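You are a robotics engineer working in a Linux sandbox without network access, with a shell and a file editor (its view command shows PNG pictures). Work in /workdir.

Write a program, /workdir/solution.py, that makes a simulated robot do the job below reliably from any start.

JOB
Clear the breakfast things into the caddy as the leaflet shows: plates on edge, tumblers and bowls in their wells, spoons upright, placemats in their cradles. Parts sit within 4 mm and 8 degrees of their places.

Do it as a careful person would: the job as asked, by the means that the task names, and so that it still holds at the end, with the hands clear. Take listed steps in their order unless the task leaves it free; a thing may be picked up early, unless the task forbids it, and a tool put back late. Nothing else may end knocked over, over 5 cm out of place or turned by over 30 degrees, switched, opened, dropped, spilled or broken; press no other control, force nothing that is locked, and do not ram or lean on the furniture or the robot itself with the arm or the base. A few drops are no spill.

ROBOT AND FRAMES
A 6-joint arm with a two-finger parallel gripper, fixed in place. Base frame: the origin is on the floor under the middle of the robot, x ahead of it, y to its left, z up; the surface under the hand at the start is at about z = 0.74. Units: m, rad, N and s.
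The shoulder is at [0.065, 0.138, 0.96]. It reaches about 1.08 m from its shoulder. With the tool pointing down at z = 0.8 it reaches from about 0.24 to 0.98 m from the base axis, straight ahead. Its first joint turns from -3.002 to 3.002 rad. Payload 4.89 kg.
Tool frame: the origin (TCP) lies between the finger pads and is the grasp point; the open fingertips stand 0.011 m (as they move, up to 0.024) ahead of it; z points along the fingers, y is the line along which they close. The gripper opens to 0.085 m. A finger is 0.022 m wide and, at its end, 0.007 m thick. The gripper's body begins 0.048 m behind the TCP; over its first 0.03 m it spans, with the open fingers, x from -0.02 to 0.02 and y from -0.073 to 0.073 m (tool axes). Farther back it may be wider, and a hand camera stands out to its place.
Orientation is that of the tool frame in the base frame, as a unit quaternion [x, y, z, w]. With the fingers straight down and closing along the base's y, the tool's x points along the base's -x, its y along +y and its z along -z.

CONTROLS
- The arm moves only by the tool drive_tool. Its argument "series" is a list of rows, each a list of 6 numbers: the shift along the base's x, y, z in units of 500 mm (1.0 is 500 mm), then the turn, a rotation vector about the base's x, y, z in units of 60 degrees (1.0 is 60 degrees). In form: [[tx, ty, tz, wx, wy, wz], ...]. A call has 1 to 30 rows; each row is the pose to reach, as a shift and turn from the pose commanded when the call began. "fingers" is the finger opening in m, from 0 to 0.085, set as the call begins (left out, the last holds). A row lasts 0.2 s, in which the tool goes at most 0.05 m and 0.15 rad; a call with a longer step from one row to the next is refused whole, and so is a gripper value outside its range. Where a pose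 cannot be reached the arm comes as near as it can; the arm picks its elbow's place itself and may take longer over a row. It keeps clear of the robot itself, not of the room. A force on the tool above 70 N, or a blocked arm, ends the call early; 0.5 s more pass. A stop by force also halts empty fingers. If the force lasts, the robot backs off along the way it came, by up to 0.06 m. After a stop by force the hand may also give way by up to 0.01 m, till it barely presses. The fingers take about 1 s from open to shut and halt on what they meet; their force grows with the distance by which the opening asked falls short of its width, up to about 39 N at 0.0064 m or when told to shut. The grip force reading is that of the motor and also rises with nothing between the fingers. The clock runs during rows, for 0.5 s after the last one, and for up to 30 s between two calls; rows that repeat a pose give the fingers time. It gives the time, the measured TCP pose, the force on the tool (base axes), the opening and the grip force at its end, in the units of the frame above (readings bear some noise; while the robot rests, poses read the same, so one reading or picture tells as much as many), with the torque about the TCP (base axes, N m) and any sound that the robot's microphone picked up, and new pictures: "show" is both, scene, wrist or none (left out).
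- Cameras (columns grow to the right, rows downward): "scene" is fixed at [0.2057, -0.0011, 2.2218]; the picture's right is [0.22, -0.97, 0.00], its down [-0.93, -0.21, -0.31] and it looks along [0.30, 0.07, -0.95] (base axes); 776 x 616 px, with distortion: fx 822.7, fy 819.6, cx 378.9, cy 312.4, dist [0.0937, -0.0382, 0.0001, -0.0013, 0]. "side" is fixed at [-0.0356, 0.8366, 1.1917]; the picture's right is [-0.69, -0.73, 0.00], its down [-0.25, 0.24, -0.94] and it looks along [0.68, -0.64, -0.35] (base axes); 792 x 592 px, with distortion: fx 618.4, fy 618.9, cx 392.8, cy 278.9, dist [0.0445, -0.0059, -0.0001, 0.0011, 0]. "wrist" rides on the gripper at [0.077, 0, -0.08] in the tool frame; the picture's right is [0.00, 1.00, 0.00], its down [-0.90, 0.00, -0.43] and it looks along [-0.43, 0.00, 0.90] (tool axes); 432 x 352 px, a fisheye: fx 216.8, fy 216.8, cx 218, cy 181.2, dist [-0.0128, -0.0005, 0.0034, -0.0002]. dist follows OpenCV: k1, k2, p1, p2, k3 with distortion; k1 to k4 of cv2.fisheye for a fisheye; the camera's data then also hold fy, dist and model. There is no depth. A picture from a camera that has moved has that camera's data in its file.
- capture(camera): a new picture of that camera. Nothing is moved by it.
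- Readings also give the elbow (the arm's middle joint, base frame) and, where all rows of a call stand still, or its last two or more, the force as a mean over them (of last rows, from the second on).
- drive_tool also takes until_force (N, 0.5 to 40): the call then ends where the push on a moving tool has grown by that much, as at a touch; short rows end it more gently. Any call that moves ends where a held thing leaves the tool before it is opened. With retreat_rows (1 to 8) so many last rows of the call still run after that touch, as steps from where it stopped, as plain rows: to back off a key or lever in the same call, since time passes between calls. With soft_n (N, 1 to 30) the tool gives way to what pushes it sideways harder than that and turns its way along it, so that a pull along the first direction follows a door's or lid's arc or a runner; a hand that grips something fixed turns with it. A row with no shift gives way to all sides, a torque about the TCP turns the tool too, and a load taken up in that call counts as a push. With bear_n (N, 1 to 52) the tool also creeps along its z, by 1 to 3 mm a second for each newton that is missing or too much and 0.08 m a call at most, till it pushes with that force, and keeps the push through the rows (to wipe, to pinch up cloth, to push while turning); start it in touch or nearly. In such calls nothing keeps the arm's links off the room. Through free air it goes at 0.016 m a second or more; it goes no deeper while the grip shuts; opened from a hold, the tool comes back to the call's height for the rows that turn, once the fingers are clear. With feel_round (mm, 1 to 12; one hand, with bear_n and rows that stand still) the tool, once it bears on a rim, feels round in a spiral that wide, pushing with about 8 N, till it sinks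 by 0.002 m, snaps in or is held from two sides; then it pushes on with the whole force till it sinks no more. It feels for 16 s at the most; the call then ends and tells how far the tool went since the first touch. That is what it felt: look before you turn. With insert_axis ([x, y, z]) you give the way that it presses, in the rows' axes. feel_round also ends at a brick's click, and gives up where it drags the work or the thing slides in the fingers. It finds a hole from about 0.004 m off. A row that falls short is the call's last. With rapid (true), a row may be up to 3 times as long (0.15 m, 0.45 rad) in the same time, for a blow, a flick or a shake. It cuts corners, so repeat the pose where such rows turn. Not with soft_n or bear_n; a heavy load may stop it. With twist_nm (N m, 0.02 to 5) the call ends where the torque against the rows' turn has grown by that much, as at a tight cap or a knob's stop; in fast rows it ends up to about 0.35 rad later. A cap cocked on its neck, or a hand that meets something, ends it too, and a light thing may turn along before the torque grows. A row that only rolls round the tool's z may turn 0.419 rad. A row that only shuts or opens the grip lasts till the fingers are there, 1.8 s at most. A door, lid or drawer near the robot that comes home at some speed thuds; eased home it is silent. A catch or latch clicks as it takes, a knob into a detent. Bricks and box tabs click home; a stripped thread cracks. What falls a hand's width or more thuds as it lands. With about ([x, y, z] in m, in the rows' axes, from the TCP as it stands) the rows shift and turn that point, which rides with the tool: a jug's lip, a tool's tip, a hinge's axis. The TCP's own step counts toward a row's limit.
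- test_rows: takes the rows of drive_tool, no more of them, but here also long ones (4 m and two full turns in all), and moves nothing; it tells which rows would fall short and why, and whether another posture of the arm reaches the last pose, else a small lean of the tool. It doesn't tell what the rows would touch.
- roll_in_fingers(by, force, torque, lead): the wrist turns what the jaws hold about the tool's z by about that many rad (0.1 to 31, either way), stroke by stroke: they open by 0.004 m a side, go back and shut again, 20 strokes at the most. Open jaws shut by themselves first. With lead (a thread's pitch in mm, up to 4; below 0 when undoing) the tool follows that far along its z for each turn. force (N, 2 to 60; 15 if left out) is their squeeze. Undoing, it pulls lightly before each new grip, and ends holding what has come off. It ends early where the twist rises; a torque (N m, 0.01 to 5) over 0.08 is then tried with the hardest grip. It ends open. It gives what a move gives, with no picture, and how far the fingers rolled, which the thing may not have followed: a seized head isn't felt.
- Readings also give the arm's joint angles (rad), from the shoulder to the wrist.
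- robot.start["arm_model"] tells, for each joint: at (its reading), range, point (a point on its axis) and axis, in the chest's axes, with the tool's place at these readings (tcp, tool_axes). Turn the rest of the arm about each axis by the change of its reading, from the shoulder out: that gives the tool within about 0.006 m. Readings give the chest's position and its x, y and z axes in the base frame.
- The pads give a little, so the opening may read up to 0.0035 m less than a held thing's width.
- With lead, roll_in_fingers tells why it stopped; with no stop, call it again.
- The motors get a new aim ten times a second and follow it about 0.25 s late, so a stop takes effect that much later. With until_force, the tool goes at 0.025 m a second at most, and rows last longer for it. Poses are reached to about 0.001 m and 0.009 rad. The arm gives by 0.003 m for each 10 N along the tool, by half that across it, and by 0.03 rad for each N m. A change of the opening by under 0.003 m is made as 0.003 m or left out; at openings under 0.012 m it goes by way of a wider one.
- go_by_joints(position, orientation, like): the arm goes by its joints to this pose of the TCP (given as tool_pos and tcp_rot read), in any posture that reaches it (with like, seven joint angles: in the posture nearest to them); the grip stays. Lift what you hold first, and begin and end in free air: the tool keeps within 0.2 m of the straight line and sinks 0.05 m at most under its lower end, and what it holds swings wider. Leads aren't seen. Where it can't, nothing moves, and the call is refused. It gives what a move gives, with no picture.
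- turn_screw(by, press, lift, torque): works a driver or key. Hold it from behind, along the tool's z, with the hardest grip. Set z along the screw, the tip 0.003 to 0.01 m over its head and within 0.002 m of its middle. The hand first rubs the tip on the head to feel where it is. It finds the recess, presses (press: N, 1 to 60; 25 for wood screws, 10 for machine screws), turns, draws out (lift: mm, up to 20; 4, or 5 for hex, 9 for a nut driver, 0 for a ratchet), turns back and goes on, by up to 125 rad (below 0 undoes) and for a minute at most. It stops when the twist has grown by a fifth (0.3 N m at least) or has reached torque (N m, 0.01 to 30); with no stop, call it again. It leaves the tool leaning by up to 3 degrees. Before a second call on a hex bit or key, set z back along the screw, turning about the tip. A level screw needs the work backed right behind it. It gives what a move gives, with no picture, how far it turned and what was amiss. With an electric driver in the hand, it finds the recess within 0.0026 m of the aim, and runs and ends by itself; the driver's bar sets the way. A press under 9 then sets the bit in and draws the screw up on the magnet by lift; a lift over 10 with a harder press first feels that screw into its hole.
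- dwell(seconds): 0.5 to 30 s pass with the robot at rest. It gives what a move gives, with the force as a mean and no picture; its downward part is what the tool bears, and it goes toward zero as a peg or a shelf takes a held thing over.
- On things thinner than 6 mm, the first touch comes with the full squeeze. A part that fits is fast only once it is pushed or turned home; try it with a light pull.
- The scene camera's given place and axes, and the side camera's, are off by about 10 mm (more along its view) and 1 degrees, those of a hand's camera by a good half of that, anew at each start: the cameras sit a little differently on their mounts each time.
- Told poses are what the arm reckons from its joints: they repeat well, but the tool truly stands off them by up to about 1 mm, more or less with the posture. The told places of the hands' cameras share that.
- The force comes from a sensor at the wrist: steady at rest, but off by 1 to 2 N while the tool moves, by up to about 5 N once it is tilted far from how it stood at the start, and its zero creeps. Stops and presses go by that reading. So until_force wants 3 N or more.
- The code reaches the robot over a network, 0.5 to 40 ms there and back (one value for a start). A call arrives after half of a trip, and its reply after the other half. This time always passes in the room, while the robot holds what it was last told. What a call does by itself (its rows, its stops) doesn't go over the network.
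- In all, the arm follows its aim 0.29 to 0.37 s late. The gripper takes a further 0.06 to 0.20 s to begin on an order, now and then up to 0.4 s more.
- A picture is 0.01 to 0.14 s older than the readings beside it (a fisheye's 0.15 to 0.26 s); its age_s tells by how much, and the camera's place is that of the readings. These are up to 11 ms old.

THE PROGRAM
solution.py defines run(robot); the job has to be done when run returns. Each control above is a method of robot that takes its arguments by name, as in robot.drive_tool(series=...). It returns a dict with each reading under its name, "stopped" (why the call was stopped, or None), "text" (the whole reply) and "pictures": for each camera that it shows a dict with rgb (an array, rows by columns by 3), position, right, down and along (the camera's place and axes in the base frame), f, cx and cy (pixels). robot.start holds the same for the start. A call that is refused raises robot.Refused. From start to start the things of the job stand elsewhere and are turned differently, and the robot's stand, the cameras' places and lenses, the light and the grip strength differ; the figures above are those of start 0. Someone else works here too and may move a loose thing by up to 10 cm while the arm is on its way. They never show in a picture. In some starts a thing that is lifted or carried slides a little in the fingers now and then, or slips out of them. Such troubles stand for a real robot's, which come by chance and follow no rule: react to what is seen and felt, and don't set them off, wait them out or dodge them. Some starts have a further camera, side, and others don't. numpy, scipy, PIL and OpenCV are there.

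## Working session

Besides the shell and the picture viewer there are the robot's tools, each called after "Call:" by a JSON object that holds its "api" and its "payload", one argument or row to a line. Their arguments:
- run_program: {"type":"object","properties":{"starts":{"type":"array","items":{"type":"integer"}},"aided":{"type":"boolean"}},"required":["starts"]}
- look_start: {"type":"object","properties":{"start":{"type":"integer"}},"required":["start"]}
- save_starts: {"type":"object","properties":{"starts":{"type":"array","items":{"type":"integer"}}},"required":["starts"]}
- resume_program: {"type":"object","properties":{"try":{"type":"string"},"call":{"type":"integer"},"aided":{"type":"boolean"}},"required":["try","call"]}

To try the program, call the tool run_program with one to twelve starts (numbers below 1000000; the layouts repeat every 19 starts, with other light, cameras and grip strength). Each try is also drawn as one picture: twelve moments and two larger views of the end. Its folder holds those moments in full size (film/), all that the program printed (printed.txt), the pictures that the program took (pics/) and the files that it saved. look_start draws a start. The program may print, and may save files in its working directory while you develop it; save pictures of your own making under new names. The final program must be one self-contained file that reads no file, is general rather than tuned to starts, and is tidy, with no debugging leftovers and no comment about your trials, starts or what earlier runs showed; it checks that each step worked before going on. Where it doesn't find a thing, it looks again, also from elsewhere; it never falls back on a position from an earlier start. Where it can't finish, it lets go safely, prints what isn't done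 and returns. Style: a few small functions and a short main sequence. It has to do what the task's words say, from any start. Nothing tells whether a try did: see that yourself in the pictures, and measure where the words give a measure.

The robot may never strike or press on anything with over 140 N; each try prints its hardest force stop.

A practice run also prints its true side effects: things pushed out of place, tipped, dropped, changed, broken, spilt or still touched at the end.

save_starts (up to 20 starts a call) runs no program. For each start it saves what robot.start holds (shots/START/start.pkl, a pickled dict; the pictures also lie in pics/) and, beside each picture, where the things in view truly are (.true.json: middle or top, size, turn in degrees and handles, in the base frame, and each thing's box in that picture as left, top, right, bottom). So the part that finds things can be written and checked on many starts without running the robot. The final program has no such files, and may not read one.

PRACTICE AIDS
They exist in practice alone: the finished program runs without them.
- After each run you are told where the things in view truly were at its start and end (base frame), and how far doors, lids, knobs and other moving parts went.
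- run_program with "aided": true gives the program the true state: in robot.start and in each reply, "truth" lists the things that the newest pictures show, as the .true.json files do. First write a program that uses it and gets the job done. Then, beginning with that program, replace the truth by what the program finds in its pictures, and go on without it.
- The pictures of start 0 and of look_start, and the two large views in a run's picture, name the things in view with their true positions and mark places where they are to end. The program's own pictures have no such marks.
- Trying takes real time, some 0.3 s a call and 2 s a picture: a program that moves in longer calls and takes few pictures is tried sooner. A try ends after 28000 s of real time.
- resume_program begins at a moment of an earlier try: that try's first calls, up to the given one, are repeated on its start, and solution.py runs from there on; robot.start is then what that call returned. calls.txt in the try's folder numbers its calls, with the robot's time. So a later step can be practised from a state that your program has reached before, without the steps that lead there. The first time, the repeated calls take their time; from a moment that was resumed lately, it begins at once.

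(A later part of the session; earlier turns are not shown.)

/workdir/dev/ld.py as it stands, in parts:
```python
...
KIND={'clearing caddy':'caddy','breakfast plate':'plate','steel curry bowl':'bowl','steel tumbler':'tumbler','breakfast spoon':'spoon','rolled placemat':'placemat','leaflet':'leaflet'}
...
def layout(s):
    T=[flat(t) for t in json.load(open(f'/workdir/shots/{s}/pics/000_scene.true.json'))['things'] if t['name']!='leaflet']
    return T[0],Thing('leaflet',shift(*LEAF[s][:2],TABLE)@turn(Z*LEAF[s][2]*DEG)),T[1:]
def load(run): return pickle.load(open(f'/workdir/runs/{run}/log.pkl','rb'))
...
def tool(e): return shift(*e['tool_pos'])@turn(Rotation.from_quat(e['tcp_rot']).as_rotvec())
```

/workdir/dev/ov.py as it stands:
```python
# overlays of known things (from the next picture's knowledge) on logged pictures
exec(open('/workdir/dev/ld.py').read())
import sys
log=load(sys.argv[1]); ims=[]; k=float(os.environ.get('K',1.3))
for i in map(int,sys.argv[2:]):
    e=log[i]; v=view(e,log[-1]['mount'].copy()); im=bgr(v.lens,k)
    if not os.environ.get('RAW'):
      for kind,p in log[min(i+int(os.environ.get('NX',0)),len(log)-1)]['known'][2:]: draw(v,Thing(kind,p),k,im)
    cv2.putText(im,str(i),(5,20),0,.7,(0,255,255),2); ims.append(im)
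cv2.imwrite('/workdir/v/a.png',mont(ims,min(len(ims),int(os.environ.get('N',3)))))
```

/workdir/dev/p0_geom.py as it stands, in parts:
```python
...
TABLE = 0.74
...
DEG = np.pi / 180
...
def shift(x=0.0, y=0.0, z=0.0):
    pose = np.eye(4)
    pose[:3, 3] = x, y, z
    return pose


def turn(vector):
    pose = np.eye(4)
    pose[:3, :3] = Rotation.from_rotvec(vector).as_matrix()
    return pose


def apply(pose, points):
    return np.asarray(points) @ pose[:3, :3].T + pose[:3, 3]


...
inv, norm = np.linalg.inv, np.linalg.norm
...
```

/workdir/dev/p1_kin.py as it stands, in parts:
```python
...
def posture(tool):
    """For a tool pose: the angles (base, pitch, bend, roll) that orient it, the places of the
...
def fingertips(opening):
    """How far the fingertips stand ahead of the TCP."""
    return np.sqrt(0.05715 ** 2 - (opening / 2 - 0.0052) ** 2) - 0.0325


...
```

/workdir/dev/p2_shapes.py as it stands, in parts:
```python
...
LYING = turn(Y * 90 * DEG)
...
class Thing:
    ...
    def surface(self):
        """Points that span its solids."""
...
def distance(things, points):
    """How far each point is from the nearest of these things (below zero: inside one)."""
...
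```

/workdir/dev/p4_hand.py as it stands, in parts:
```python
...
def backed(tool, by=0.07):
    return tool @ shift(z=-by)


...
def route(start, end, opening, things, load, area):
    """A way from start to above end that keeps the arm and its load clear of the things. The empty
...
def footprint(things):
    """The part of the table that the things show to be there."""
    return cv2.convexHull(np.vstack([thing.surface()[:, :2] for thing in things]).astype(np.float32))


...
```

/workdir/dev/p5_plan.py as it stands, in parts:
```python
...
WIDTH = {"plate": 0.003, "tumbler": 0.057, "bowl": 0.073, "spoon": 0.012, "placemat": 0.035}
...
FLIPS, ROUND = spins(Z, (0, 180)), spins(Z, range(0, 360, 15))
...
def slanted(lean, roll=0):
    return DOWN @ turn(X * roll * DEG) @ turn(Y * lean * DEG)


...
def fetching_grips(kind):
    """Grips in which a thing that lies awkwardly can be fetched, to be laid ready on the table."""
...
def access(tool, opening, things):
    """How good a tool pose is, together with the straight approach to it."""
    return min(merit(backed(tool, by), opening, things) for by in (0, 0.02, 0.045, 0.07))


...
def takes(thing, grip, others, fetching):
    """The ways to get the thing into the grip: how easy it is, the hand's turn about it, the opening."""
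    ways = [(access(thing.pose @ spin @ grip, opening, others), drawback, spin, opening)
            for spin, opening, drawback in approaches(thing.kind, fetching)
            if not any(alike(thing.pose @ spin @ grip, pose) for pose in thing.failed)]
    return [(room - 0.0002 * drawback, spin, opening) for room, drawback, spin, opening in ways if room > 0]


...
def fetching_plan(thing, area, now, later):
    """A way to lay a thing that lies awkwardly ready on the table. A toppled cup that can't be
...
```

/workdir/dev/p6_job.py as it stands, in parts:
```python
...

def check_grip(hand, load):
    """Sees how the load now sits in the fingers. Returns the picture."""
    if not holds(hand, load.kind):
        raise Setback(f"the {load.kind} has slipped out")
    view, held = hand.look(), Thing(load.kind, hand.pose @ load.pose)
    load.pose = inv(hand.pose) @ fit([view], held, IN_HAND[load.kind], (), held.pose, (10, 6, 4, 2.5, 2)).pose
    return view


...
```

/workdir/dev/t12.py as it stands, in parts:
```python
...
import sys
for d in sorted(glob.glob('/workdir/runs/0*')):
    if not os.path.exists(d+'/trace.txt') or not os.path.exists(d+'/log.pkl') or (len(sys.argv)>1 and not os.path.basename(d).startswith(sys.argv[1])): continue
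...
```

View /workdir/v/a.png

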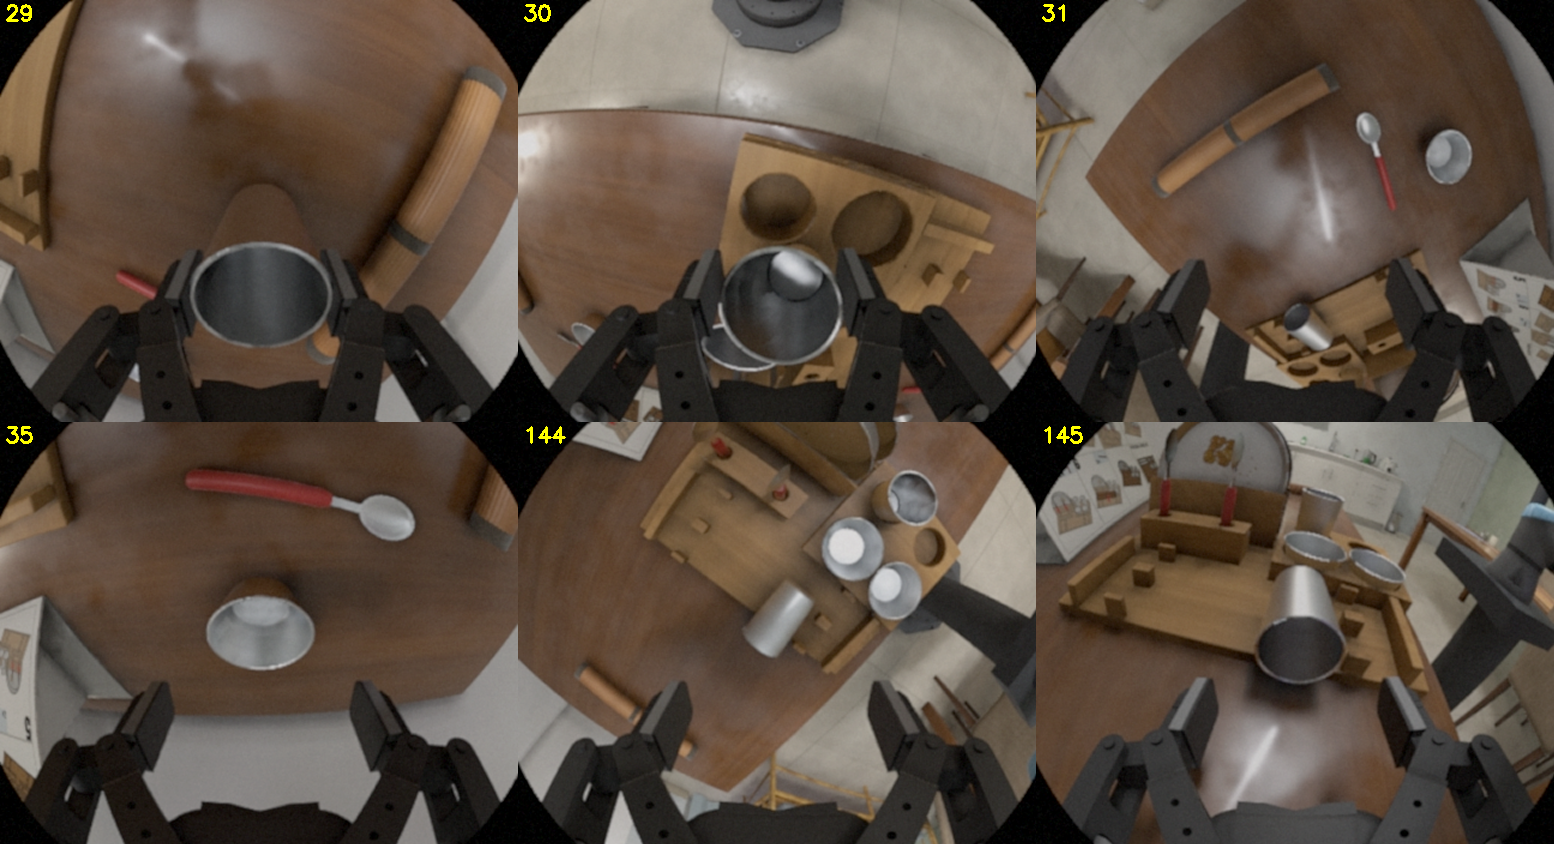

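```bash
cd /workdir/dev; cat > t17.py <<'E'
exec(open('/workdir/dev/ld.py').read())
np.set_printoptions(precision=3)
log=load('015_start57'); a,b=log[29],log[30]
K=[Thing(k,p) for k,p in a['known']]; caddy,leaf,things=layout(0); area=footprint(things+[caddy,leaf])
t=[u for u in a['truth'] if 'tumbler' in u['name']]; print(t)
t=min(t,key=lambda u:norm(np.array(u['centre'])-a['tool_pos']))
ld=Thing('tumbler',inv(tool(a))@shift(*t['centre']))
print(ld.pose, tool(a), tool(b))
print([u for u in b['truth'] if 'tumbler' in u['name']])
p=route(tool(a),tool(b),.057,K,ld,area)
for q in p:
    S=apply(q,ld.surface()); print(apply(inv(K[0].pose),(q@ld.pose)[:3,3]), '%.3f'%distance(K,S).min(), '%.3f'%(S[:,2].min()-TABLE), posture(q)[0], '%.3f'%posture(q)[2])
E
python3 t17.py; cat slip.py | head -30; grep -n "call 619\|call 646" ../runs/015_start57/trace.txt; ls ../runs/015_start57 | head -20; grep -c "" ../runs/015_start57/printed.txt
```

```text
[{'name': 'steel tumbler', 'centre': [0.727, 0.485, 0.793], 'size': [0.058, 0.057, 0.085], 'yaw': -95.0, 'tilt': 0, 'foot_top_z': [0.751, 0.836]}, {'name': 'steel tumbler', 'centre': [0.571, 0.08, 0.794], 'size': [0.058, 0.057, 0.085], 'yaw': -33.0, 'tilt': 0, 'foot_top_z': [0.752, 0.837]}]
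[[-0.958 -0.287 -0.003  0.   ]
 [-0.287  0.958  0.004  0.   ]
 [ 0.001  0.004 -1.     0.033]
 [ 0.     0.     0.     1.   ]] [[-0.958 -0.287  0.001  0.727]
 [-0.287  0.958  0.004  0.485]
 [-0.003  0.004 -1.     0.826]
 [ 0.     0.     0.     1.   ]] [[-0.984 -0.177 -0.002  0.493]
 [-0.177  0.984  0.004  0.087]
 [ 0.002  0.004 -1.     0.863]
 [ 0.     0.     0.     1.   ]]
[{'name': 'steel tumbler', 'centre': [0.521, 0.098, 0.825], 'size': [0.058, 0.057, 0.085], 'yaw': -82.0, 'tilt': 27, 'foot_top_z': [0.77, 0.88]}, {'name': 'steel tumbler', 'centre': [0.573, 0.076, 0.796], 'size': [0.058, 0.057, 0.085], 'yaw': -30.0, 'tilt': 3, 'foot_top_z': [0.751, 0.84]}]
[-0.061 -0.323  0.053] 0.063 0.010 [ 0.464 -0.003  0.003 -0.173] 0.084
[-0.053 -0.306  0.053] 0.080 0.010 [ 0.451 -0.003  0.003 -0.165] 0.101
[-0.045 -0.288  0.053] 0.094 0.010 [ 0.437 -0.003  0.003 -0.156] 0.119
[-0.036 -0.271  0.053] 0.100 0.010 [ 0.423 -0.003  0.003 -0.146] 0.136
[-0.028 -0.254  0.053] 0.093 0.010 [ 0.408 -0.003  0.003 -0.136] 0.154
[-0.02  -0.236  0.053] 0.076 0.010 [ 0.393 -0.003  0.003 -0.125] 0.171
[-0.012 -0.219  0.053] 0.059 0.010 [ 0.376 -0.003  0.003 -0.113] 0.188
[-0.003 -0.202  0.053] 0.041 0.010 [ 0.359 -0.003  0.003 -0.101] 0.205
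[ 0.005 -0.184  0.063] 0.026 0.020 [ 0.341 -0.003  0.003 -0.088] 0.220
[ 0.013 -0.167  0.063] 0.012 0.020 [ 0.322 -0.003  0.003 -0.074] 0.237
[ 0.022 -0.15   0.063] 0.011 0.020 [ 0.303 -0.003  0.004 -0.059] 0.254
[ 0.03  -0.132  0.063] 0.011 0.020 [ 0.282 -0.003  0.004 -0.043] 0.270
[ 0.038 -0.115  0.063] 0.011 0.020 [ 0.26  -0.003  0.004 -0.026] 0.287
[ 0.047 -0.097  0.063] 0.011 0.020 [ 0.237 -0.003  0.004 -0.007] 0.303
[ 0.055 -0.08   0.083] 0.014 0.040 [ 0.213 -0.003  0.004  0.012] 0.314
[ 0.063 -0.063  0.088] 0.014 0.045 [ 0.188 -0.002  0.004  0.033] 0.307
[ 0.072 -0.045  0.088] 0.012 0.045 [ 0.161 -0.002  0.004  0.055] 0.292
[ 0.08  -0.028  0.088] 0.011 0.045 [ 0.133 -0.001  0.004  0.078] 0.277
[ 0.088 -0.011  0.088] 0.011 0.045 [ 0.103 -0.001  0.004  0.103] 0.262
[0.096 0.007 0.088] 0.011 0.045 [ 0.072 -0.     0.004  0.13 ] 0.248
[0.105 0.024 0.098] 0.021 0.055 [0.039 0.001 0.004 0.158] 0.238
[0.113 0.041 0.098] 0.019 0.055 [0.004 0.001 0.004 0.188] 0.224
[0.121 0.059 0.098] 0.016 0.055 [-0.032  0.002  0.004  0.22 ] 0.211
[0.13  0.076 0.093] 0.016 0.050 [-0.071  0.002  0.004  0.254] 0.196
[0.138 0.093 0.09 ] 0.013 0.047 [-0.112  0.003  0.004  0.29 ] 0.182
exec(open('/workdir/dev/ld.py').read())
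import sys
ims=[]
for run in sys.argv[1:]:
    log=pickle.load(open(f'/workdir/runs/{run}/log.pkl','rb'))
    L=open(f'/workdir/runs/{run}/trace.txt').read().split('\n')
    for n,l in enumerate(L):
        if re.match(r'[a-z]+ \[',l): hdr=l; kind=l.split()[0]
        if 'SETBACK' in l and 'left the tool' in l:
            i=int(re.search(r'pic (\d+)',L[n+1]).group(1))
            print(run,hdr,l[10:28],'pic',i,'tool',log[i-1]['tool_pos'],'->',log[i]['tool_pos'])
            for j in (i-1,i,i+1,i+3):
                print('    ',j,[(t['centre'],t['tilt']) for t in log[j]['truth'] if KIND[t['name']]==kind and norm(np.subtract(t['centre'],log[i]['tool_pos'])[:2])<.25])
            im=(255*(log[i]['pic']['rgb'][:,:,::-1]/255)**.75).astype(np.uint8).copy(); cv2.putText(im,run+' '+str(i),(5,20),0,.6,(0,255,255),2); ims.append(im)
cv2.imwrite('/workdir/v/a.png',mont(ims,3))
424:    [call 619] out of reach, approached as far as the arm can: row 11 (row 11: the ar F=[0.7, -1.7, 0.6] w=0.0563
445:    [call 646] out of reach, approached as far as the arm can: row 11 (row 11: the ar F=[0.3, -1.2, 0.9] w=0.056
calls.txt
film
film.png
log.pkl
pics
printed.txt
solution.py
trace.txt
1
```

```bash
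cd /workdir/dev; cat > t18.py <<'E'
# true in-hand shifts between successive check_grip pictures
exec(open('/workdir/dev/ld.py').read())
np.set_printoptions(precision=1)
for d in sorted(glob.glob('/workdir/runs/0*')):
    if not os.path.exists(d+'/log.pkl'): continue
    try: log=load(os.path.basename(d))
    except Exception: continue
    if not log or 'by' not in log[0]: continue
    o=[]; n=0
    for i,(a,b) in enumerate(zip(log,log[1:])):
        if a['by']==b['by']=='check_grip' and a['truth'] and b['truth']:
            f=lambda e:min(((norm(np.subtract(t['centre'],e['tool_pos'])),KIND[t['name']],apply(inv(tool(e)),t['centre']),t['tilt']) for t in e['truth'] if 'caddy' not in t['name'] and abs(WIDTH.get(KIND[t['name']],9)-e['width'])<.004),key=lambda x:x[0],default=None)
            p,q=f(a),f(b)
            if p and q and p[1]==q[1]:
                n+=1; s=1000*(q[2]-p[2])
                if norm(s)>3: o.append(f'{i}:{p[1][:5]}{s}')
    print(os.path.basename(d),n,' '.join(o))
E
python3 t18.py
```

```text
Traceback (most recent call last):
  File "/workdir/dev/t18.py", line 8, in <module>
    if not log or 'by' not in log[0]: continue
                              ~~~^^^
KeyError: 0
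```

```bash
cd /workdir/dev; sed -i "s/if not log or 'by' not in log\[0\]: continue/if not isinstance(log,list) or not log or 'by' not in log[0]: continue/" t18.py; python3 t18.py
```

```text
010_start14 20 
010_start3 26 
011_start19 11 
011_start28 11 36:bowl[-0.4 -2.6 -1.6]
011_start3 19 
011_start30 17 30:tumbl[  6.6  -0.  -15.7]
011_start32 29 114:place[ 2.4 -0.1  4.1]
011_start4 22 100:place[-2.5  0.  11.2]
012_start22 13 
012_start23 11 
012_start25 12 
012_start34 12 
012_start47 11 
012_start51 13 
013_start20 10 
013_start21 10 
013_start24 10 
013_start26 9 
014_start27 11 
014_start39 9 
014_start40 8 
014_start45 34 192:place[1.  0.7 3.2]
015_start57 30 29:tumbl[-29.9   5.4   4.8] 65:spoon[-3.2  0.7 -0.3] 105:place[-2.1  0.3 -3.1] 112:place[-1.9  0.1 -4.4] 119:place[-2.3  0.9 -3.7] 126:place[-0.8 -0.1 -3.5] 139:tumbl[-3.9  0.6  1.9] 195:place[-0.4  0.7 -4.2] 209:place[-0.4  0.1 -3.9] 216:place[ 0.6 -0.2 -3.6] 233:tumbl[-4.4 -0.2  1.8]
015_start60 10 
015_start66 11 
015_start70 13 
```

```bash
cd /workdir/dev; grep -n "" ../runs/015_start57/trace.txt | sed -n '/== tumbler from \[0.596/,$p' | grep -v "fit update\|fit check \|tour\]" | cut -c1-200 | grep -A14 "== tumbler" | head -120; cat > t19.py <<'E'
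exec(open('/workdir/dev/ld.py').read())
np.set_printoptions(precision=3)
log=load('015_start57'); caddy,leaf,things=layout(0); area=footprint(things+[caddy,leaf])
for i in (35,144):
    K=[Thing(k,p) for k,p in log[i]['known']]
    t=[k for k in K if k.aspect=='toppled tumbler'][0]; oth=[k for k in K if k is not t]
    print(i,t.pose[:3,3],t.pose[:3,2],apply(inv(K[0].pose),t.pose[:3,3]),[u for u in log[i-1]['truth'] if 'tumbler' in u['name']])
    for grip,dr in fetching_grips('tumbler'):
        w=takes(t,grip,oth,True); print(dr,len(w),max([x[0] for x in w],default=None))
    T=time.time(); print(fetching_plan(t,area,oth,oth),time.time()-T)
E
python3 t19.py
```

```text
394:== tumbler from [0.596 0.281 0.775] to [0.494 0.087 0.794] opening 0.078  t=1430 cpu=244
395:    [pic 138 call 580 grasp]
396:  fit grasp tumbler n1 share 0.53 sight 0.80 moved [-0.9  1.1 -0. ] 2.3deg err [-0.  -1.1  2.4]
397:    [pic 139 call 585 check_grip]
398:  fit check_grip tumbler n1 share 0.64 sight 0.58 moved [ 0.9 -2.8  0.2] 3.0deg err [ 1.2 -1.6  0.1]
399:    [pic 140 call 589 check_grip]
400:  fit check_grip tumbler n1 share 0.36 sight 0.52 moved [-0.3 -0.   0.6] 2.4deg err [ 3.8 -1.8 -1.9]
401:    [call 591] stopped in row 11: the force on the tool changed by as much as was ask F=[-0.7, -0.9, 1.0] w=0.056
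402:  feel short 26.3 deliver
403:    [call 596] stopped in row 14: the force on the tool changed by as much as was ask F=[1.2, -4.5, 2.8] w=0.056
404:Looking again: the tumbler did not go in
418:  cand tumbler 0.91(0.79 s2.9 [0.574 0.079 0.794] t0) 0.86(0.91 s2.9 [0.574 0.076 0.793] t3) 0.60(0.60 s3.1 [0.598 0.279 0.776] t86) 0.60(0.60 s3.1 [0.598 0.279 0.776] t86) 0.32(0.32 s2.4 [0.699 0
419:== tumbler from [0.598 0.279 0.776] to [0.493 0.086 0.794] opening 0.078  t=1537 cpu=254
420:    [pic 145 call 613 grasp]
421:  fit grasp tumbler n1 share 0.60 sight 0.82 moved [-2.   1.1  0. ] 0.2deg err [ 1.3 -1.5  1. ]
422:    [pic 146 call 618 check_grip]
423:  fit check_grip tumbler n1 share 0.67 sight 0.54 moved [0.1 0.3 0.6] 1.3deg err [ 0.5 -2.3 -0.2]
424:    [call 619] out of reach, approached as far as the arm can: row 11 (row 11: the ar F=[0.7, -1.7, 0.6] w=0.0563
425:Looking again: row 1 steps farther than a row can; nothing moved
439:  cand tumbler 0.97(0.85 s2.9 [0.574 0.079 0.794] t0) 0.86(0.91 s2.9 [0.575 0.076 0.794] t3) 0.63(0.63 s3.1 [0.598 0.279 0.776] t85) 0.62(0.62 s3.1 [0.598 0.279 0.776] t85) 0.38(0.49 s1.2 [0.496 0
440:== tumbler from [0.598 0.279 0.776] to [0.494 0.086 0.794] opening 0.078  t=1605 cpu=264
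441:    [pic 151 call 640 grasp]
442:  fit grasp tumbler n1 share 0.59 sight 0.82 moved [-2.1  0.9  0. ] 0.7deg err [ 1.3 -1.8  0.7]
443:    [pic 152 call 645 check_grip]
444:  fit check_grip tumbler n1 share 0.70 sight 0.54 moved [0.3 0.4 0.4] 1.5deg err [ 0.3 -2.2 -0.3]
445:    [call 646] out of reach, approached as far as the arm can: row 11 (row 11: the ar F=[0.3, -1.2, 0.9] w=0.056
446:Looking again: row 1 steps farther than a row can; nothing moved
460:  cand tumbler 0.94(0.82 s2.8 [0.575 0.079 0.794] t0) 0.86(0.91 s2.9 [0.575 0.077 0.794] t3) 0.62(0.62 s3.1 [0.598 0.279 0.776] t85) 0.62(0.62 s3.1 [0.598 0.279 0.776] t85) 0.32(0.32 s2.4 [0.699 0
461:== tumbler from [0.598 0.279 0.776] to [0.494 0.086 0.794] opening 0.078  t=1673 cpu=274
462:    [pic 157 call 667 grasp]
463:  fit grasp tumbler n1 share 0.57 sight 0.82 moved [-2.2  1.   0. ] 0.6deg err [ 1.  -1.2  0.8]
464:    [pic 158 call 672 check_grip]
465:  fit check_grip tumbler n1 share 0.70 sight 0.54 moved [0.6 0.  1.7] 1.6deg err [ 0.1 -2.2 -0.5]
466:    [call 673] out of reach, approached as far as the arm can: row 11 (row 11: the ar F=[0.2, -2.1, 0.7] w=0.056
467:Looking again: row 1 steps farther than a row can; nothing moved
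481:  cand tumbler 1.01(0.89 s2.9 [0.575 0.079 0.794] t0) 0.87(0.92 s2.9 [0.575 0.077 0.794] t3) 0.60(0.60 s3.1 [0.598 0.28  0.777] t86) 0.60(0.60 s3.1 [0.598 0.28  0.777] t86) 0.30(0.36 s1.0 [0.662 0
482:== tumbler from [0.598 0.28  0.777] to [0.494 0.086 0.794] opening 0.078  t=1740 cpu=284
483:    [pic 163 call 694 grasp]
484:  fit grasp tumbler n1 share 0.52 sight 0.82 moved [-2.2  1.3  0. ] 1.1deg err [ 1.1 -1.9  0.2]
485:    [pic 164 call 699 check_grip]
486:  fit check_grip tumbler n1 share 0.66 sight 0.54 moved [ 0.5 -0.2  0.9] 1.1deg err [ 0.7 -1.6 -0.6]
487:    [call 700] out of reach, approached as far as the arm can: row 11 (row 11: the ar F=[0.0, -2.1, 0.1] w=0.056
488:Looking again: row 1 steps farther than a row can; nothing moved
502:  cand tumbler 0.95(0.83 s2.9 [0.574 0.079 0.794] t0) 0.86(0.91 s2.9 [0.575 0.077 0.794] t3) 0.61(0.61 s3.1 [0.598 0.28  0.776] t85) 0.61(0.61 s3.1 [0.598 0.28  0.776] t85) 0.37(0.48 s1.1 [0.496 0
503:== placemat from [0.711 0.602 0.758] to [0.643 0.222 0.769] opening 0.055  t=1808 cpu=294
504:    [pic 169 call 721 grasp]
505:  fit grasp placemat n1 share 0.88 sight 0.90 moved [ 1.2 -2.8  0. ] 0.9deg err [-0.5 -0.2 -0.5]
506:    [pic 170 call 726 check_grip]
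507:  fit check_grip placemat n1 share 0.84 sight 0.66 moved [-0.9  0.4  0.5] 0.5deg err [ 0.5 -0.4 -0.4]
508:    [pic 171 call 729 check_grip]
509:  fit check_grip placemat n1 share 0.65 sight 0.66 moved [ 0.8 -0.   0.1] 0.6deg err [-0.8 -0.7 -0.7]
--
665:== tumbler from [ 0.768 -0.169  0.766] to [0.573 0.079 0.794] opening 0.078  t=2513 cpu=443
666:    [pic 228 call 978 grasp]
667:  fit grasp tumbler n1 share 0.64 sight 0.80 moved [-1.1 -2.2 -0. ] 0.6deg err [-0.3  2.1 -0.5]
668:    [pic 229 call 983 check_grip]
669:  fit check_grip tumbler n1 share 0.75 sight 0.56 moved [ 2.6 -0.  -2. ] 1.6deg err [-0.9  1.7  0. ]
670:    [pic 230 call 986 check_grip]
671:  fit check_grip tumbler n1 share 0.44 sight 0.56 moved [-0.2 -0.2  0.9] 0.4deg err [ 0.1 -1.1 -0.9]
672:    [call 988] stopped in row 28: the force on the tool changed by as much as was ask F=[-2.3, -2.1, 1.9] w=0.0563
673:  feel short 2.8 deliver
674:    [pic 231 call 991 transfer]
675:  fit transfer tumbler n1 share 0.97 sight 1.00 moved [-0.2 -1.1  0. ] 2.7deg err [-0.4 -0.3 -0.3]
676:  misfit 0.29 [0.1 1.2 0. ]
677:== tumbler from [0.619 0.318 0.773] to [0.494 0.086 0.794] opening 0.078  t=2583 cpu=445
678:    [pic 232 call 996 grasp]
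679:  fit grasp tumbler n1 share 0.47 sight 0.80 moved [-0.7 -2.3  0. ] 0.1deg err [-1.2  0.8  2. ]
680:    [pic 233 call 1001 check_grip]
681:  fit check_grip tumbler n1 share 0.55 sight 0.55 moved [0.1 1.3 0.5] 0.7deg err [-0.4 -1.   0.2]
682:    [pic 234 call 1005 check_grip]
683:  fit check_grip tumbler n1 share 0.46 sight 0.54 moved [ 0.5 -0.   1.6] 0.9deg err [ 3.9 -1.4 -2. ]
684:    [call 1007] stopped in row 27: the force on the tool changed by as much as was ask F=[-2.1, -2.4, 2.5] w=0.0571
685:  feel short 4.6 deliver
686:    [pic 235 call 1010 transfer]
687:  fit transfer tumbler n1 share 0.90 sight 1.00 moved [ 0.8 -0.3  0. ] 3.3deg err [-0.8  0.  -0.3]
688:  misfit 0.21 [-0.8  0.2  0. ]
689:== placemat from [ 0.632 -0.356  0.757] to [0.647 0.273 0.769] opening 0.055  t=2628 cpu=446
690:    [pic 236 call 1015 grasp]
691:  fit grasp placemat n1 share 0.86 sight 0.92 moved [0.8 0.2 0. ] 0.0deg err [-1.2 -0.6 -0.5]
35 [0.594 0.274 0.775] [-0.022  1.    -0.001] [ 0.053 -0.102  0.035] [{'name': 'steel tumbler', 'centre': [0.595, 0.273, 0.777], 'size': [0.058, 0.057, 0.085], 'yaw': -17.0, 'tilt': 86, 'foot_top_z': [0.74, 0.815]}, {'name': 'steel tumbler', 'centre': [0.574, 0.079, 0.794], 'size': [0.058, 0.057, 0.085], 'yaw': -34.0, 'tilt': 0, 'foot_top_z': [0.752, 0.837]}]
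0 0 None
15 0 None
30 0 None
45 0 None
45 0 None
60 0 None
60 0 None
75 0 None
75 0 None
90 0 None
90 0 None
105 0 None
105 0 None
120 0 None
120 0 None
None 13.353434801101685Traceback (most recent call last):
  File "/workdir/dev/t19.py", line 6, in <module>
    t=[k for k in K if k.aspect=='toppled tumbler'][0]; oth=[k for k in K if k is not t]
      ~~~~~~~~~~~~~~~~~~~~~~~~~~~~~~~~~~~~~~~~~~~~~^^^
IndexError: list index out of range
```

```bash
cd /workdir/dev; grep -A8 -m1 "== spoon" ../runs/012_start22/trace.txt | cut -c1-200; grep -A22 -m1 "== spoon" ../runs/015_start60/trace.txt | cut -c1-200; grep -A8 -m1 "== spoon" ../runs/011_start3/trace.txt | cut -c1-200;  sed -n 640,664p ../runs/015_start57/trace.txt | cut -c1-200; cat > t20.py <<'E'
exec(open('/workdir/dev/ld.py').read())
np.set_printoptions(precision=3)
for r in ('012_start22','015_start60'):
    log=load(r); e=[e for e in log if e['by']=='grasp'][0]; T=tool(e); print(r,T,e['width'],posture(T@shift(z=.07))[2],[t for t in e['truth'] if 'spoon' in t['name']])
E
python3 t20.py;  RAW=1 K=1.5 N=3 python3 ov.py 015_start60 10 11 12
```

```text
== spoon from [1.021 0.257 0.746] to [0.93  0.39  0.746] opening 0.033  t=45 cpu=18
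    [pic 10 call 28 grasp]
  fit <genexpr> spoon n1 share 0.61 sight 1.00 moved [ 1.5  0.1 -0. ] 1.5deg err [0.8 1.4 0. ]
    [call 32] stopped in row 3: the held thing left the tool; the commanded pose is  F=[2.4, 0.8, -2.0] w=0.0
Looking again: stopped in row 3: the held thing left the tool; the commanded pose is now the measured one
    [pic 11 call 38 tour]
    [pic 12 call 40 tour]
    [pic 13 call 42 tour]
  fit <genexpr> caddy n1 share 0.00 sight 0.00 moved [0. 0. 0.] 0.0deg err [-0.4  0.1  0. ]
== spoon from [1.02  0.258 0.746] to [0.93  0.39  0.746] opening 0.033  t=48 cpu=24
    [pic 10 call 28 grasp]
  fit grasp spoon n1 share 0.58 sight 1.00 moved [ 0.2 -0.4 -0. ] 1.9deg err [3.  1.3 0. ]
Looking again: the fingers did not get hold of the spoon
    [pic 11 call 36 tour]
    [pic 12 call 38 tour]
    [pic 13 call 40 tour]
    [pic 14 call 42 tour]
  fit update caddy n2 share 0.73 sight 0.61 moved [-0.5 -0.4 -0. ] 0.2deg err [1.  0.5 0. ]
  fit update bowl n4 share 0.92 sight 4.00 moved [ 0.6 -0.3  0. ] 2.1deg err [1.1 1.2 0. ]
  fit update plate n2 share 0.99 sight 0.70 moved [ 0.  -1.2  0. ] 2.2deg err [1.2 2.4 0. ]
  fit update tumbler n4 share 0.95 sight 4.00 moved [ 1.1  0.5 -0. ] 1.5deg err [ 2.   1.3 -0.5]
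  fit update spoon n4 share 0.95 sight 4.00 moved [-0.6 -0.7 -0. ] 3.2deg err [2.6 2.  0. ]
  fit update placemat n2 share 0.65 sight 0.76 moved [5.6 4.4 0. ] 2.6deg err [-0.2 -3.3 -0.5]
== plate from [0.656 0.323 0.75 ] to [0.829 0.107 0.842] opening 0.016  t=116 cpu=32
    [pic 15 call 47 grasp]
  fit grasp plate n1 share 0.95 sight 0.75 moved [0.8 1.5 0. ] 0.0deg err [0.5 0.9 0. ]
    [pic 16 call 52 check_grip]
  fit check_grip plate n1 share 1.00 sight 0.62 moved [ 0.3 -0.2 -4.5] 1.3deg err [0.4 1.6 1. ]
    [pic 17 call 55 check_grip]
  fit check_grip plate n1 share 0.72 sight 0.62 moved [-1.8  0.7  0.3] 2.2deg err [-0.6  0.6  1.2]
    [pic 18 call 62 transfer]
  fit transfer plate n1 share 0.53 sight 0.62 moved [-0. -0.  0.] 0.0deg err [2.1 0.9 0.2]
== spoon from [1.022 0.258 0.746] to [0.93  0.33  0.746] opening 0.045  t=47 cpu=13
    [pic 10 call 28 grasp]
  fit grasp spoon n1 share 0.86 sight 0.98 moved [-0.1  1.4 -0. ] 0.1deg err [ 1.1 -0.6  0. ]
Looking again: the fingers missed the spoon
    [pic 11 call 36 tour]
    [pic 12 call 38 tour]
    [pic 13 call 40 tour]
    [pic 14 call 42 tour]
  fit update caddy n2 share 0.66 sight 0.57 moved [-0.4  0.1 -0. ] 0.1deg err [-0.2 -0.4  0. ]
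  fit update bowl n4 share 0.92 sight 4.00 moved [-0.5  0.1 -0. ] 0.7deg err [-0.6 -0.4  0.2]
  fit update bowl n4 share 0.91 sight 3.90 moved [ 0.1  0.3 -0. ] 1.6deg err [-0.6 -1.   0.2]
  fit update spoon n4 share 0.49 sight 2.30 moved [ 1.6 -1.1 -0. ] 2.3deg err [-1.  -0.1 -0.3]
  fit update spoon n4 share 0.43 sight 2.78 moved [-1.4 -3.8 -0. ] 1.1deg err [-2.2 -0.5  0.7]
  fit update tumbler n4 share 0.05 sight 3.00 moved [-1.6  2.9  0. ] 0.8deg err [22.8 31.2 -1.4]
  fit update placemat n4 share 0.56 sight 3.99 moved [-1.7  0.4 -0. ] 0.0deg err [ 0.3 -1.   0.7]
  cand tumbler 0.74(0.74 s3.0 [0.619 0.317 0.773] t96) 0.61(0.51 s3.0 [0.618 0.322 0.766] t86) 0.49(0.39 s2.3 [ 0.764 -0.165  0.766] t86) 0.34(0.34 s1.9 [0.506 0.153 0.778] t110) 0.28(0.28 s1.6 [0.515
  cand placemat 0.68(0.56 s4.0 [0.642 0.222 0.769] t90) 0.56(0.51 s1.5 [0.644 0.222 0.758] t89) 0.55(0.50 s1.6 [0.642 0.222 0.758] t89) 0.53(0.48 s1.5 [0.648 0.222 0.758] t89) 0.51(0.56 s4.0 [0.642 0.
    [pic 222 call 963 tour]
    [pic 223 call 965 tour]
    [pic 224 call 967 tour]
    [pic 225 call 969 tour]
    [pic 226 call 971 tour]
    [pic 227 call 973 tour]
  fit update caddy n4 share 0.76 sight 2.72 moved [ 0.1 -0.1 -0. ] 0.0deg err [-1.  -0.1  0. ]
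  fit update plate n5 share 0.29 sight 3.28 moved [-0.1  0.   0. ] 0.1deg err [ 0.8 -0.  -0.8]
  fit update plate n5 share 0.54 sight 3.99 moved [0.1 0.1 0. ] 0.1deg err [-1.2 -0.3 -0.8]
  fit update bowl n4 share 0.92 sight 4.00 moved [-0.1  0.1 -0. ] 0.3deg err [-0.6 -0.4  0.2]
  fit update bowl n4 share 0.92 sight 3.90 moved [-0.1  0.1 -0. ] 1.3deg err [-0.6 -0.9  0.2]
  fit update spoon n5 share 0.46 sight 3.00 moved [ 1.5 -1.1 -0. ] 2.7deg err [-0.9 -0.1 -0.3]
  fit update spoon n5 share 0.40 sight 3.48 moved [-1.5 -3.8 -0. ] 1.5deg err [-2.2 -0.4  0.7]
  fit update placemat n4 share 0.56 sight 3.99 moved [ 0.   0.1 -0. ] 0.0deg err [ 0.2 -1.   0.7]
  fit update tumbler n4 share 0.75 sight 3.03 moved [0.2 0.1 0. ] 0.4deg err [-1.9 -1.5  2. ]
  cand tumbler 0.71(0.71 s1.7 [0.619 0.318 0.772] t96) 0.70(0.60 s3.0 [ 0.768 -0.169  0.766] t86) 0.62(0.52 s1.6 [0.62  0.321 0.766] t86) 0.37(0.37 s2.4 [0.507 0.153 0.779] t111) 0.28(0.28 s2.1 [0.586
  cand placemat 0.75(0.70 s2.3 [ 0.632 -0.356  0.757] t89) 0.74(0.69 s2.3 [ 0.631 -0.356  0.757] t89) 0.62(0.50 s4.8 [0.642 0.222 0.769] t90) 0.60(0.55 s2.9 [ 0.613 -0.359  0.757] t90) 0.53(0.58 s4.9 
012_start22 [[-0.354  0.751  0.557  0.978]
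 [ 0.698  0.608 -0.377  0.265]
 [-0.623  0.256 -0.74   0.822]
 [ 0.     0.     0.     1.   ]] 0.032 0.011946400946252544 [{'name': 'breakfast spoon', 'centre': [1.023, 0.259, 0.746], 'size': [0.145, 0.027, 0.012], 'yaw': 105.0, 'tilt': 18, 'foot_top_z': [0.736, 0.756]}, {'name': 'breakfast spoon', 'centre': [0.933, -0.259, 0.746], 'size': [0.145, 0.027, 0.012], 'yaw': -110.0, 'tilt': 18, 'foot_top_z': [0.736, 0.756]}]
015_start60 [[-0.349  0.747  0.566  0.977]
 [ 0.701  0.609 -0.372  0.266]
 [-0.622  0.267 -0.736  0.822]
 [ 0.     0.     0.     1.   ]] 0.0324 0.013286662994057119 [{'name': 'breakfast spoon', 'centre': [1.023, 0.259, 0.746], 'size': [0.145, 0.027, 0.012], 'yaw': 105.0, 'tilt': 18, 'foot_top_z': [0.736, 0.756]}, {'name': 'breakfast spoon', 'centre': [0.933, -0.259, 0.746], 'size': [0.145, 0.027, 0.012], 'yaw': -110.0, 'tilt': 18, 'foot_top_z': [0.736, 0.756]}]
```

View /workdir/v/a.png

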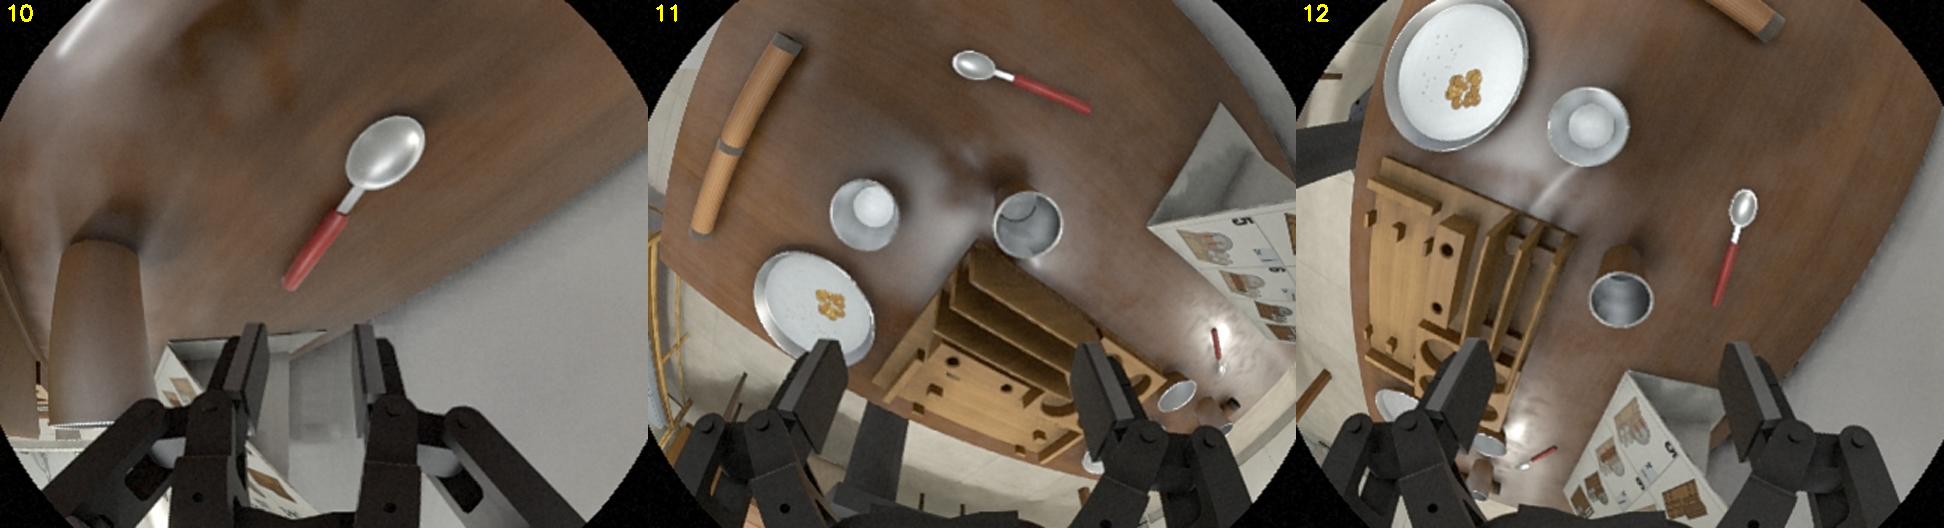

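```bash
cd /workdir/dev; for r in 012_start22 011_start3 010_start3; do echo $r; grep "^== spoon\|^spoon \[\|^Look\|SETBACK\|^Not" ../runs/$r/trace.txt | cut -c1-140 | head -12; done; cat > t21.py <<'E'
exec(open('/workdir/dev/ld.py').read())
np.set_printoptions(precision=3)
caddy,leaf,things=layout(3); sp=[t for t in things if t.kind=='spoon' and t.pose[0,3]>1][0]
tips=[(x, y, fingertips(0.02)) for x in (-0.011, 0.011) for y in (-0.017, 0.017)]
for name,oth in (('all',[t for t in things if t is not sp]),('notumbler',[t for t in things if t is not sp and t.kind!='tumbler'])):
    oth=oth+[caddy,leaf]; print(name)
    for at in (-0.02,0.0,-0.05):
      for roll in (0,5,10,15):
        o=[]
        for lean,sg,flip,skew in product((0,-20,20,-30,30,-40,40,-52,52,-60,60),(1,-1),FLIPS,(0,-15,15,-25,25,-35,35,-45,45)):
            tool = slanted(lean, roll*sg) @ shift(0.011 * np.clip(lean / 30, -1, 1), 0, -fingertips(0.02)) @ flip
            tool = backed(tool, (-0.0055 - apply(tool, tips)[:, 2].min()) / -tool[2, 2])
            T=sp.pose@shift(z=at)@turn(X*skew*DEG)@inv(LYING)@tool
            a=access(T,0.02+0.0005*abs(skew),oth)
            if a>0: o.append((abs(skew),lean,int(flip[0,0]),round(a*1000),round(posture(T)[2]*1000)))
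        print(' at',at,'roll',roll,sorted(set(o))[:9])
E
python3 t21.py
```

```text
012_start22
== spoon from [1.021 0.257 0.746] to [0.93  0.39  0.746] opening 0.033  t=45 cpu=18
Looking again: stopped in row 3: the held thing left the tool; the commanded pose is now the measured one
== spoon from [1.018 0.257 0.746] to [0.93  0.39  0.746] opening 0.028  t=102 cpu=29
== spoon from [0.93  0.39  0.746] to [0.732 0.148 0.824] opening 0.022  t=408 cpu=41
== spoon from [ 0.932 -0.259  0.746] to [ 0.9   -0.24   0.746] opening 0.022  t=479 cpu=45
== spoon from [ 0.901 -0.239  0.746] to [ 0.87  -0.24   0.746] opening 0.022  t=519 cpu=49
== spoon from [ 0.87  -0.238  0.746] to [0.731 0.068 0.824] opening 0.022  t=556 cpu=51
Not done: a plate is not in its place
011_start3
== spoon from [1.022 0.258 0.746] to [0.93  0.33  0.746] opening 0.045  t=47 cpu=13
Looking again: the fingers missed the spoon
== spoon from [1.017 0.25  0.746] to [0.84  0.42  0.746] opening 0.033  t=100 cpu=16
Looking again: the placemat has been moved
Looking again: the spoon has been moved
Looking again: the spoon has been moved
== spoon from [0.842 0.421 0.746] to [0.732 0.148 0.824] opening 0.022  t=601 cpu=45
== spoon from [0.738 0.156 0.824] to [0.732 0.148 0.824] opening 0.022  t=646 cpu=46
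== spoon from [ 0.933 -0.258  0.746] to [ 0.93  -0.24   0.746] opening 0.033  t=687 cpu=48
== spoon from [ 0.931 -0.24   0.746] to [0.731 0.068 0.824] opening 0.022  t=722 cpu=49
Looking again: the spoon did not stay where it was put
010_start3
== spoon from [1.024 0.26  0.746] to [0.93  0.33  0.746] opening 0.045  t=80 cpu=21
Looking again: the fingers missed the spoon
== spoon from [1.019 0.252 0.746] to [0.87  0.42  0.746] opening 0.033  t=117 cpu=24
Looking again: the tumbler is not held properly
Looking again: the spoon has been moved
Looking again: the fingers landed on something
== spoon from [0.874 0.419 0.746] to [0.732 0.149 0.827] opening 0.022  t=556 cpu=52
Looking again: the spoon does not go in
Looking again: no clear way for the arm
Looking again: no clear way for the arm
Looking again: no clear way for the arm
Looking again: no clear way for the arm
all
 at -0.02 roll 0 [(45, -40, -1, 6, 11), (45, -40, 1, 7, 11), (45, 40, -1, 8, 7), (45, 40, 1, 7, 7)]
 at -0.02 roll 5 [(35, 40, -1, 7, 2), (35, 40, 1, 7, 2), (45, -40, -1, 8, 0), (45, -40, 1, 9, 0), (45, -30, -1, 14, 7), (45, -30, 1, 15, 7), (45, 30, -1, 8, 5), (45, 30, 1, 8, 5)]
 at -0.02 roll 10 [(35, -30, -1, 7, 9), (35, -30, 1, 7, 9), (45, -30, -1, 10, 20), (45, -30, 1, 10, 20), (45, -20, -1, 15, 1), (45, -20, 1, 7, 1), (45, 20, -1, 11, 0), (45, 20, 1, 10, 0)]
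 at -0.02 roll 15 [(25, -20, -1, 5, 4), (25, -20, 1, 5, 4), (25, 40, -1, 5, 11), (25, 40, 1, 5, 11), (35, -20, -1, 15, 11), (35, -20, 1, 15, 11), (45, -20, -1, 10, 15), (45, 20, -1, 8, 14), (45, 20, 1, 7, 14)]
 at 0.0 roll 0 [(45, -40, -1, 7, 14), (45, -40, 1, 7, 14), (45, 40, -1, 9, 5), (45, 40, 1, 8, 5)]
 at 0.0 roll 5 [(35, 40, -1, 11, 1), (35, 40, 1, 11, 1), (45, -40, -1, 11, 3), (45, -40, 1, 9, 3), (45, -30, -1, 7, 8), (45, 30, -1, 13, 4), (45, 30, 1, 12, 4), (45, 40, -1, 7, 18), (45, 40, 1, 6, 18)]
 at 0.0 roll 10 [(35, -30, -1, 13, 11), (35, -30, 1, 13, 11), (35, 30, -1, 11, 6), (35, 30, 1, 11, 6), (35, 40, -1, 7, 14), (35, 40, 1, 6, 14), (45, -20, -1, 12, 1), (45, 30, -1, 8, 17), (45, 30, 1, 7, 17)]
 at 0.0 roll 15 [(25, -20, -1, 17, 6), (25, -20, 1, 17, 6), (25, 20, -1, 8, 3), (25, 20, 1, 8, 3), (25, 30, -1, 14, 9), (25, 30, 1, 14, 9), (25, 40, -1, 6, 9), (25, 40, 1, 5, 9), (35, -30, -1, 7, 26)]
 at -0.05 roll 0 [(45, -40, -1, 5, 7), (45, -40, 1, 6, 7), (45, 40, -1, 6, 9), (45, 40, 1, 5, 9)]
 at -0.05 roll 5 [(35, -40, -1, 4, 2), (35, -40, 1, 4, 2), (45, -30, -1, 7, 3), (45, -30, 1, 8, 3), (45, 30, -1, 14, 6), (45, 30, 1, 14, 6)]
 at -0.05 roll 10 [(35, 30, -1, 5, 8), (35, 30, 1, 4, 8), (45, 30, -1, 11, 19), (45, 30, 1, 10, 19)]
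 at -0.05 roll 15 [(35, 20, -1, 11, 10), (35, 20, 1, 11, 10), (45, -20, -1, 9, 13), (45, -20, 1, 10, 13), (45, 20, -1, 7, 13), (45, 20, 1, 11, 13)]
notumbler
 at -0.02 roll 0 [(45, -40, -1, 22, 11), (45, -40, 1, 16, 11), (45, 40, -1, 8, 7), (45, 40, 1, 7, 7)]
 at -0.02 roll 5 [(35, -40, -1, 21, 7), (35, -40, 1, 16, 7), (35, 40, -1, 11, 2), (35, 40, 1, 10, 2), (45, -40, -1, 20, 0), (45, -40, -1, 20, 24), (45, -40, 1, 15, 0), (45, -40, 1, 19, 24), (45, -30, -1, 21, 7)]
 at -0.02 roll 10 [(25, -40, -1, 21, 1), (25, -40, 1, 16, 1), (35, -40, -1, 23, 20), (35, -40, 1, 19, 20), (35, -30, -1, 22, 9), (35, -30, 1, 22, 9), (35, 30, -1, 22, 7), (35, 30, 1, 21, 7), (35, 40, -1, 7, 16)]
 at -0.02 roll 15 [(25, -40, -1, 23, 16), (25, -40, 1, 19, 16), (25, -30, -1, 22, 12), (25, -30, 1, 23, 12), (25, -20, -1, 21, 4), (25, -20, 1, 21, 4), (25, 20, -1, 21, 4), (25, 20, 1, 21, 4), (25, 30, -1, 22, 10)]
 at 0.0 roll 0 [(45, -40, -1, 22, 14), (45, -40, 1, 16, 14), (45, 40, -1, 9, 5), (45, 40, 1, 8, 5)]
 at 0.0 roll 5 [(35, -40, -1, 22, 9), (35, -40, 1, 17, 9), (35, 40, -1, 11, 1), (35, 40, 1, 11, 1), (45, -40, -1, 19, 26), (45, -40, -1, 21, 3), (45, -40, 1, 16, 3), (45, -40, 1, 19, 26), (45, -30, -1, 22, 8)]
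 at 0.0 roll 10 [(25, -40, -1, 21, 4), (25, -40, 1, 17, 4), (35, -40, -1, 22, 22), (35, -40, 1, 20, 22), (35, -30, -1, 22, 11), (35, -30, 1, 22, 11), (35, 30, -1, 22, 6), (35, 30, 1, 21, 6), (35, 40, -1, 7, 14)]
 at 0.0 roll 15 [(25, -40, -1, 23, 18), (25, -40, 1, 20, 18), (25, -30, -1, 23, 14), (25, -30, 1, 23, 14), (25, -20, -1, 21, 6), (25, -20, 1, 22, 6), (25, 20, -1, 21, 3), (25, 20, 1, 21, 3), (25, 30, -1, 22, 9)]
 at -0.05 roll 0 [(45, -40, -1, 22, 7), (45, -40, 1, 15, 7), (45, 40, -1, 7, 9), (45, 40, 1, 6, 9)]
 at -0.05 roll 5 [(35, -40, -1, 21, 2), (35, -40, 1, 9, 2), (35, 40, -1, 10, 5), (35, 40, 1, 9, 5), (45, -40, -1, 21, 20), (45, -40, 1, 18, 20), (45, -30, -1, 21, 3), (45, -30, 1, 21, 3), (45, 30, -1, 22, 6)]
 at -0.05 roll 10 [(35, -40, -1, 23, 16), (35, -40, 1, 14, 16), (35, -30, -1, 21, 6), (35, -30, 1, 22, 6), (35, 30, -1, 22, 8), (35, 30, 1, 22, 8), (35, 40, -1, 6, 17), (35, 40, 1, 5, 17), (45, -40, -1, 16, 32)]
 at -0.05 roll 15 [(25, -40, -1, 22, 12), (25, -30, -1, 22, 9), (25, -30, 1, 15, 9), (25, -20, -1, 21, 2), (25, -20, 1, 21, 2), (25, 20, -1, 21, 4), (25, 20, 1, 21, 4), (25, 30, -1, 23, 11), (25, 30, 1, 22, 11)]
```

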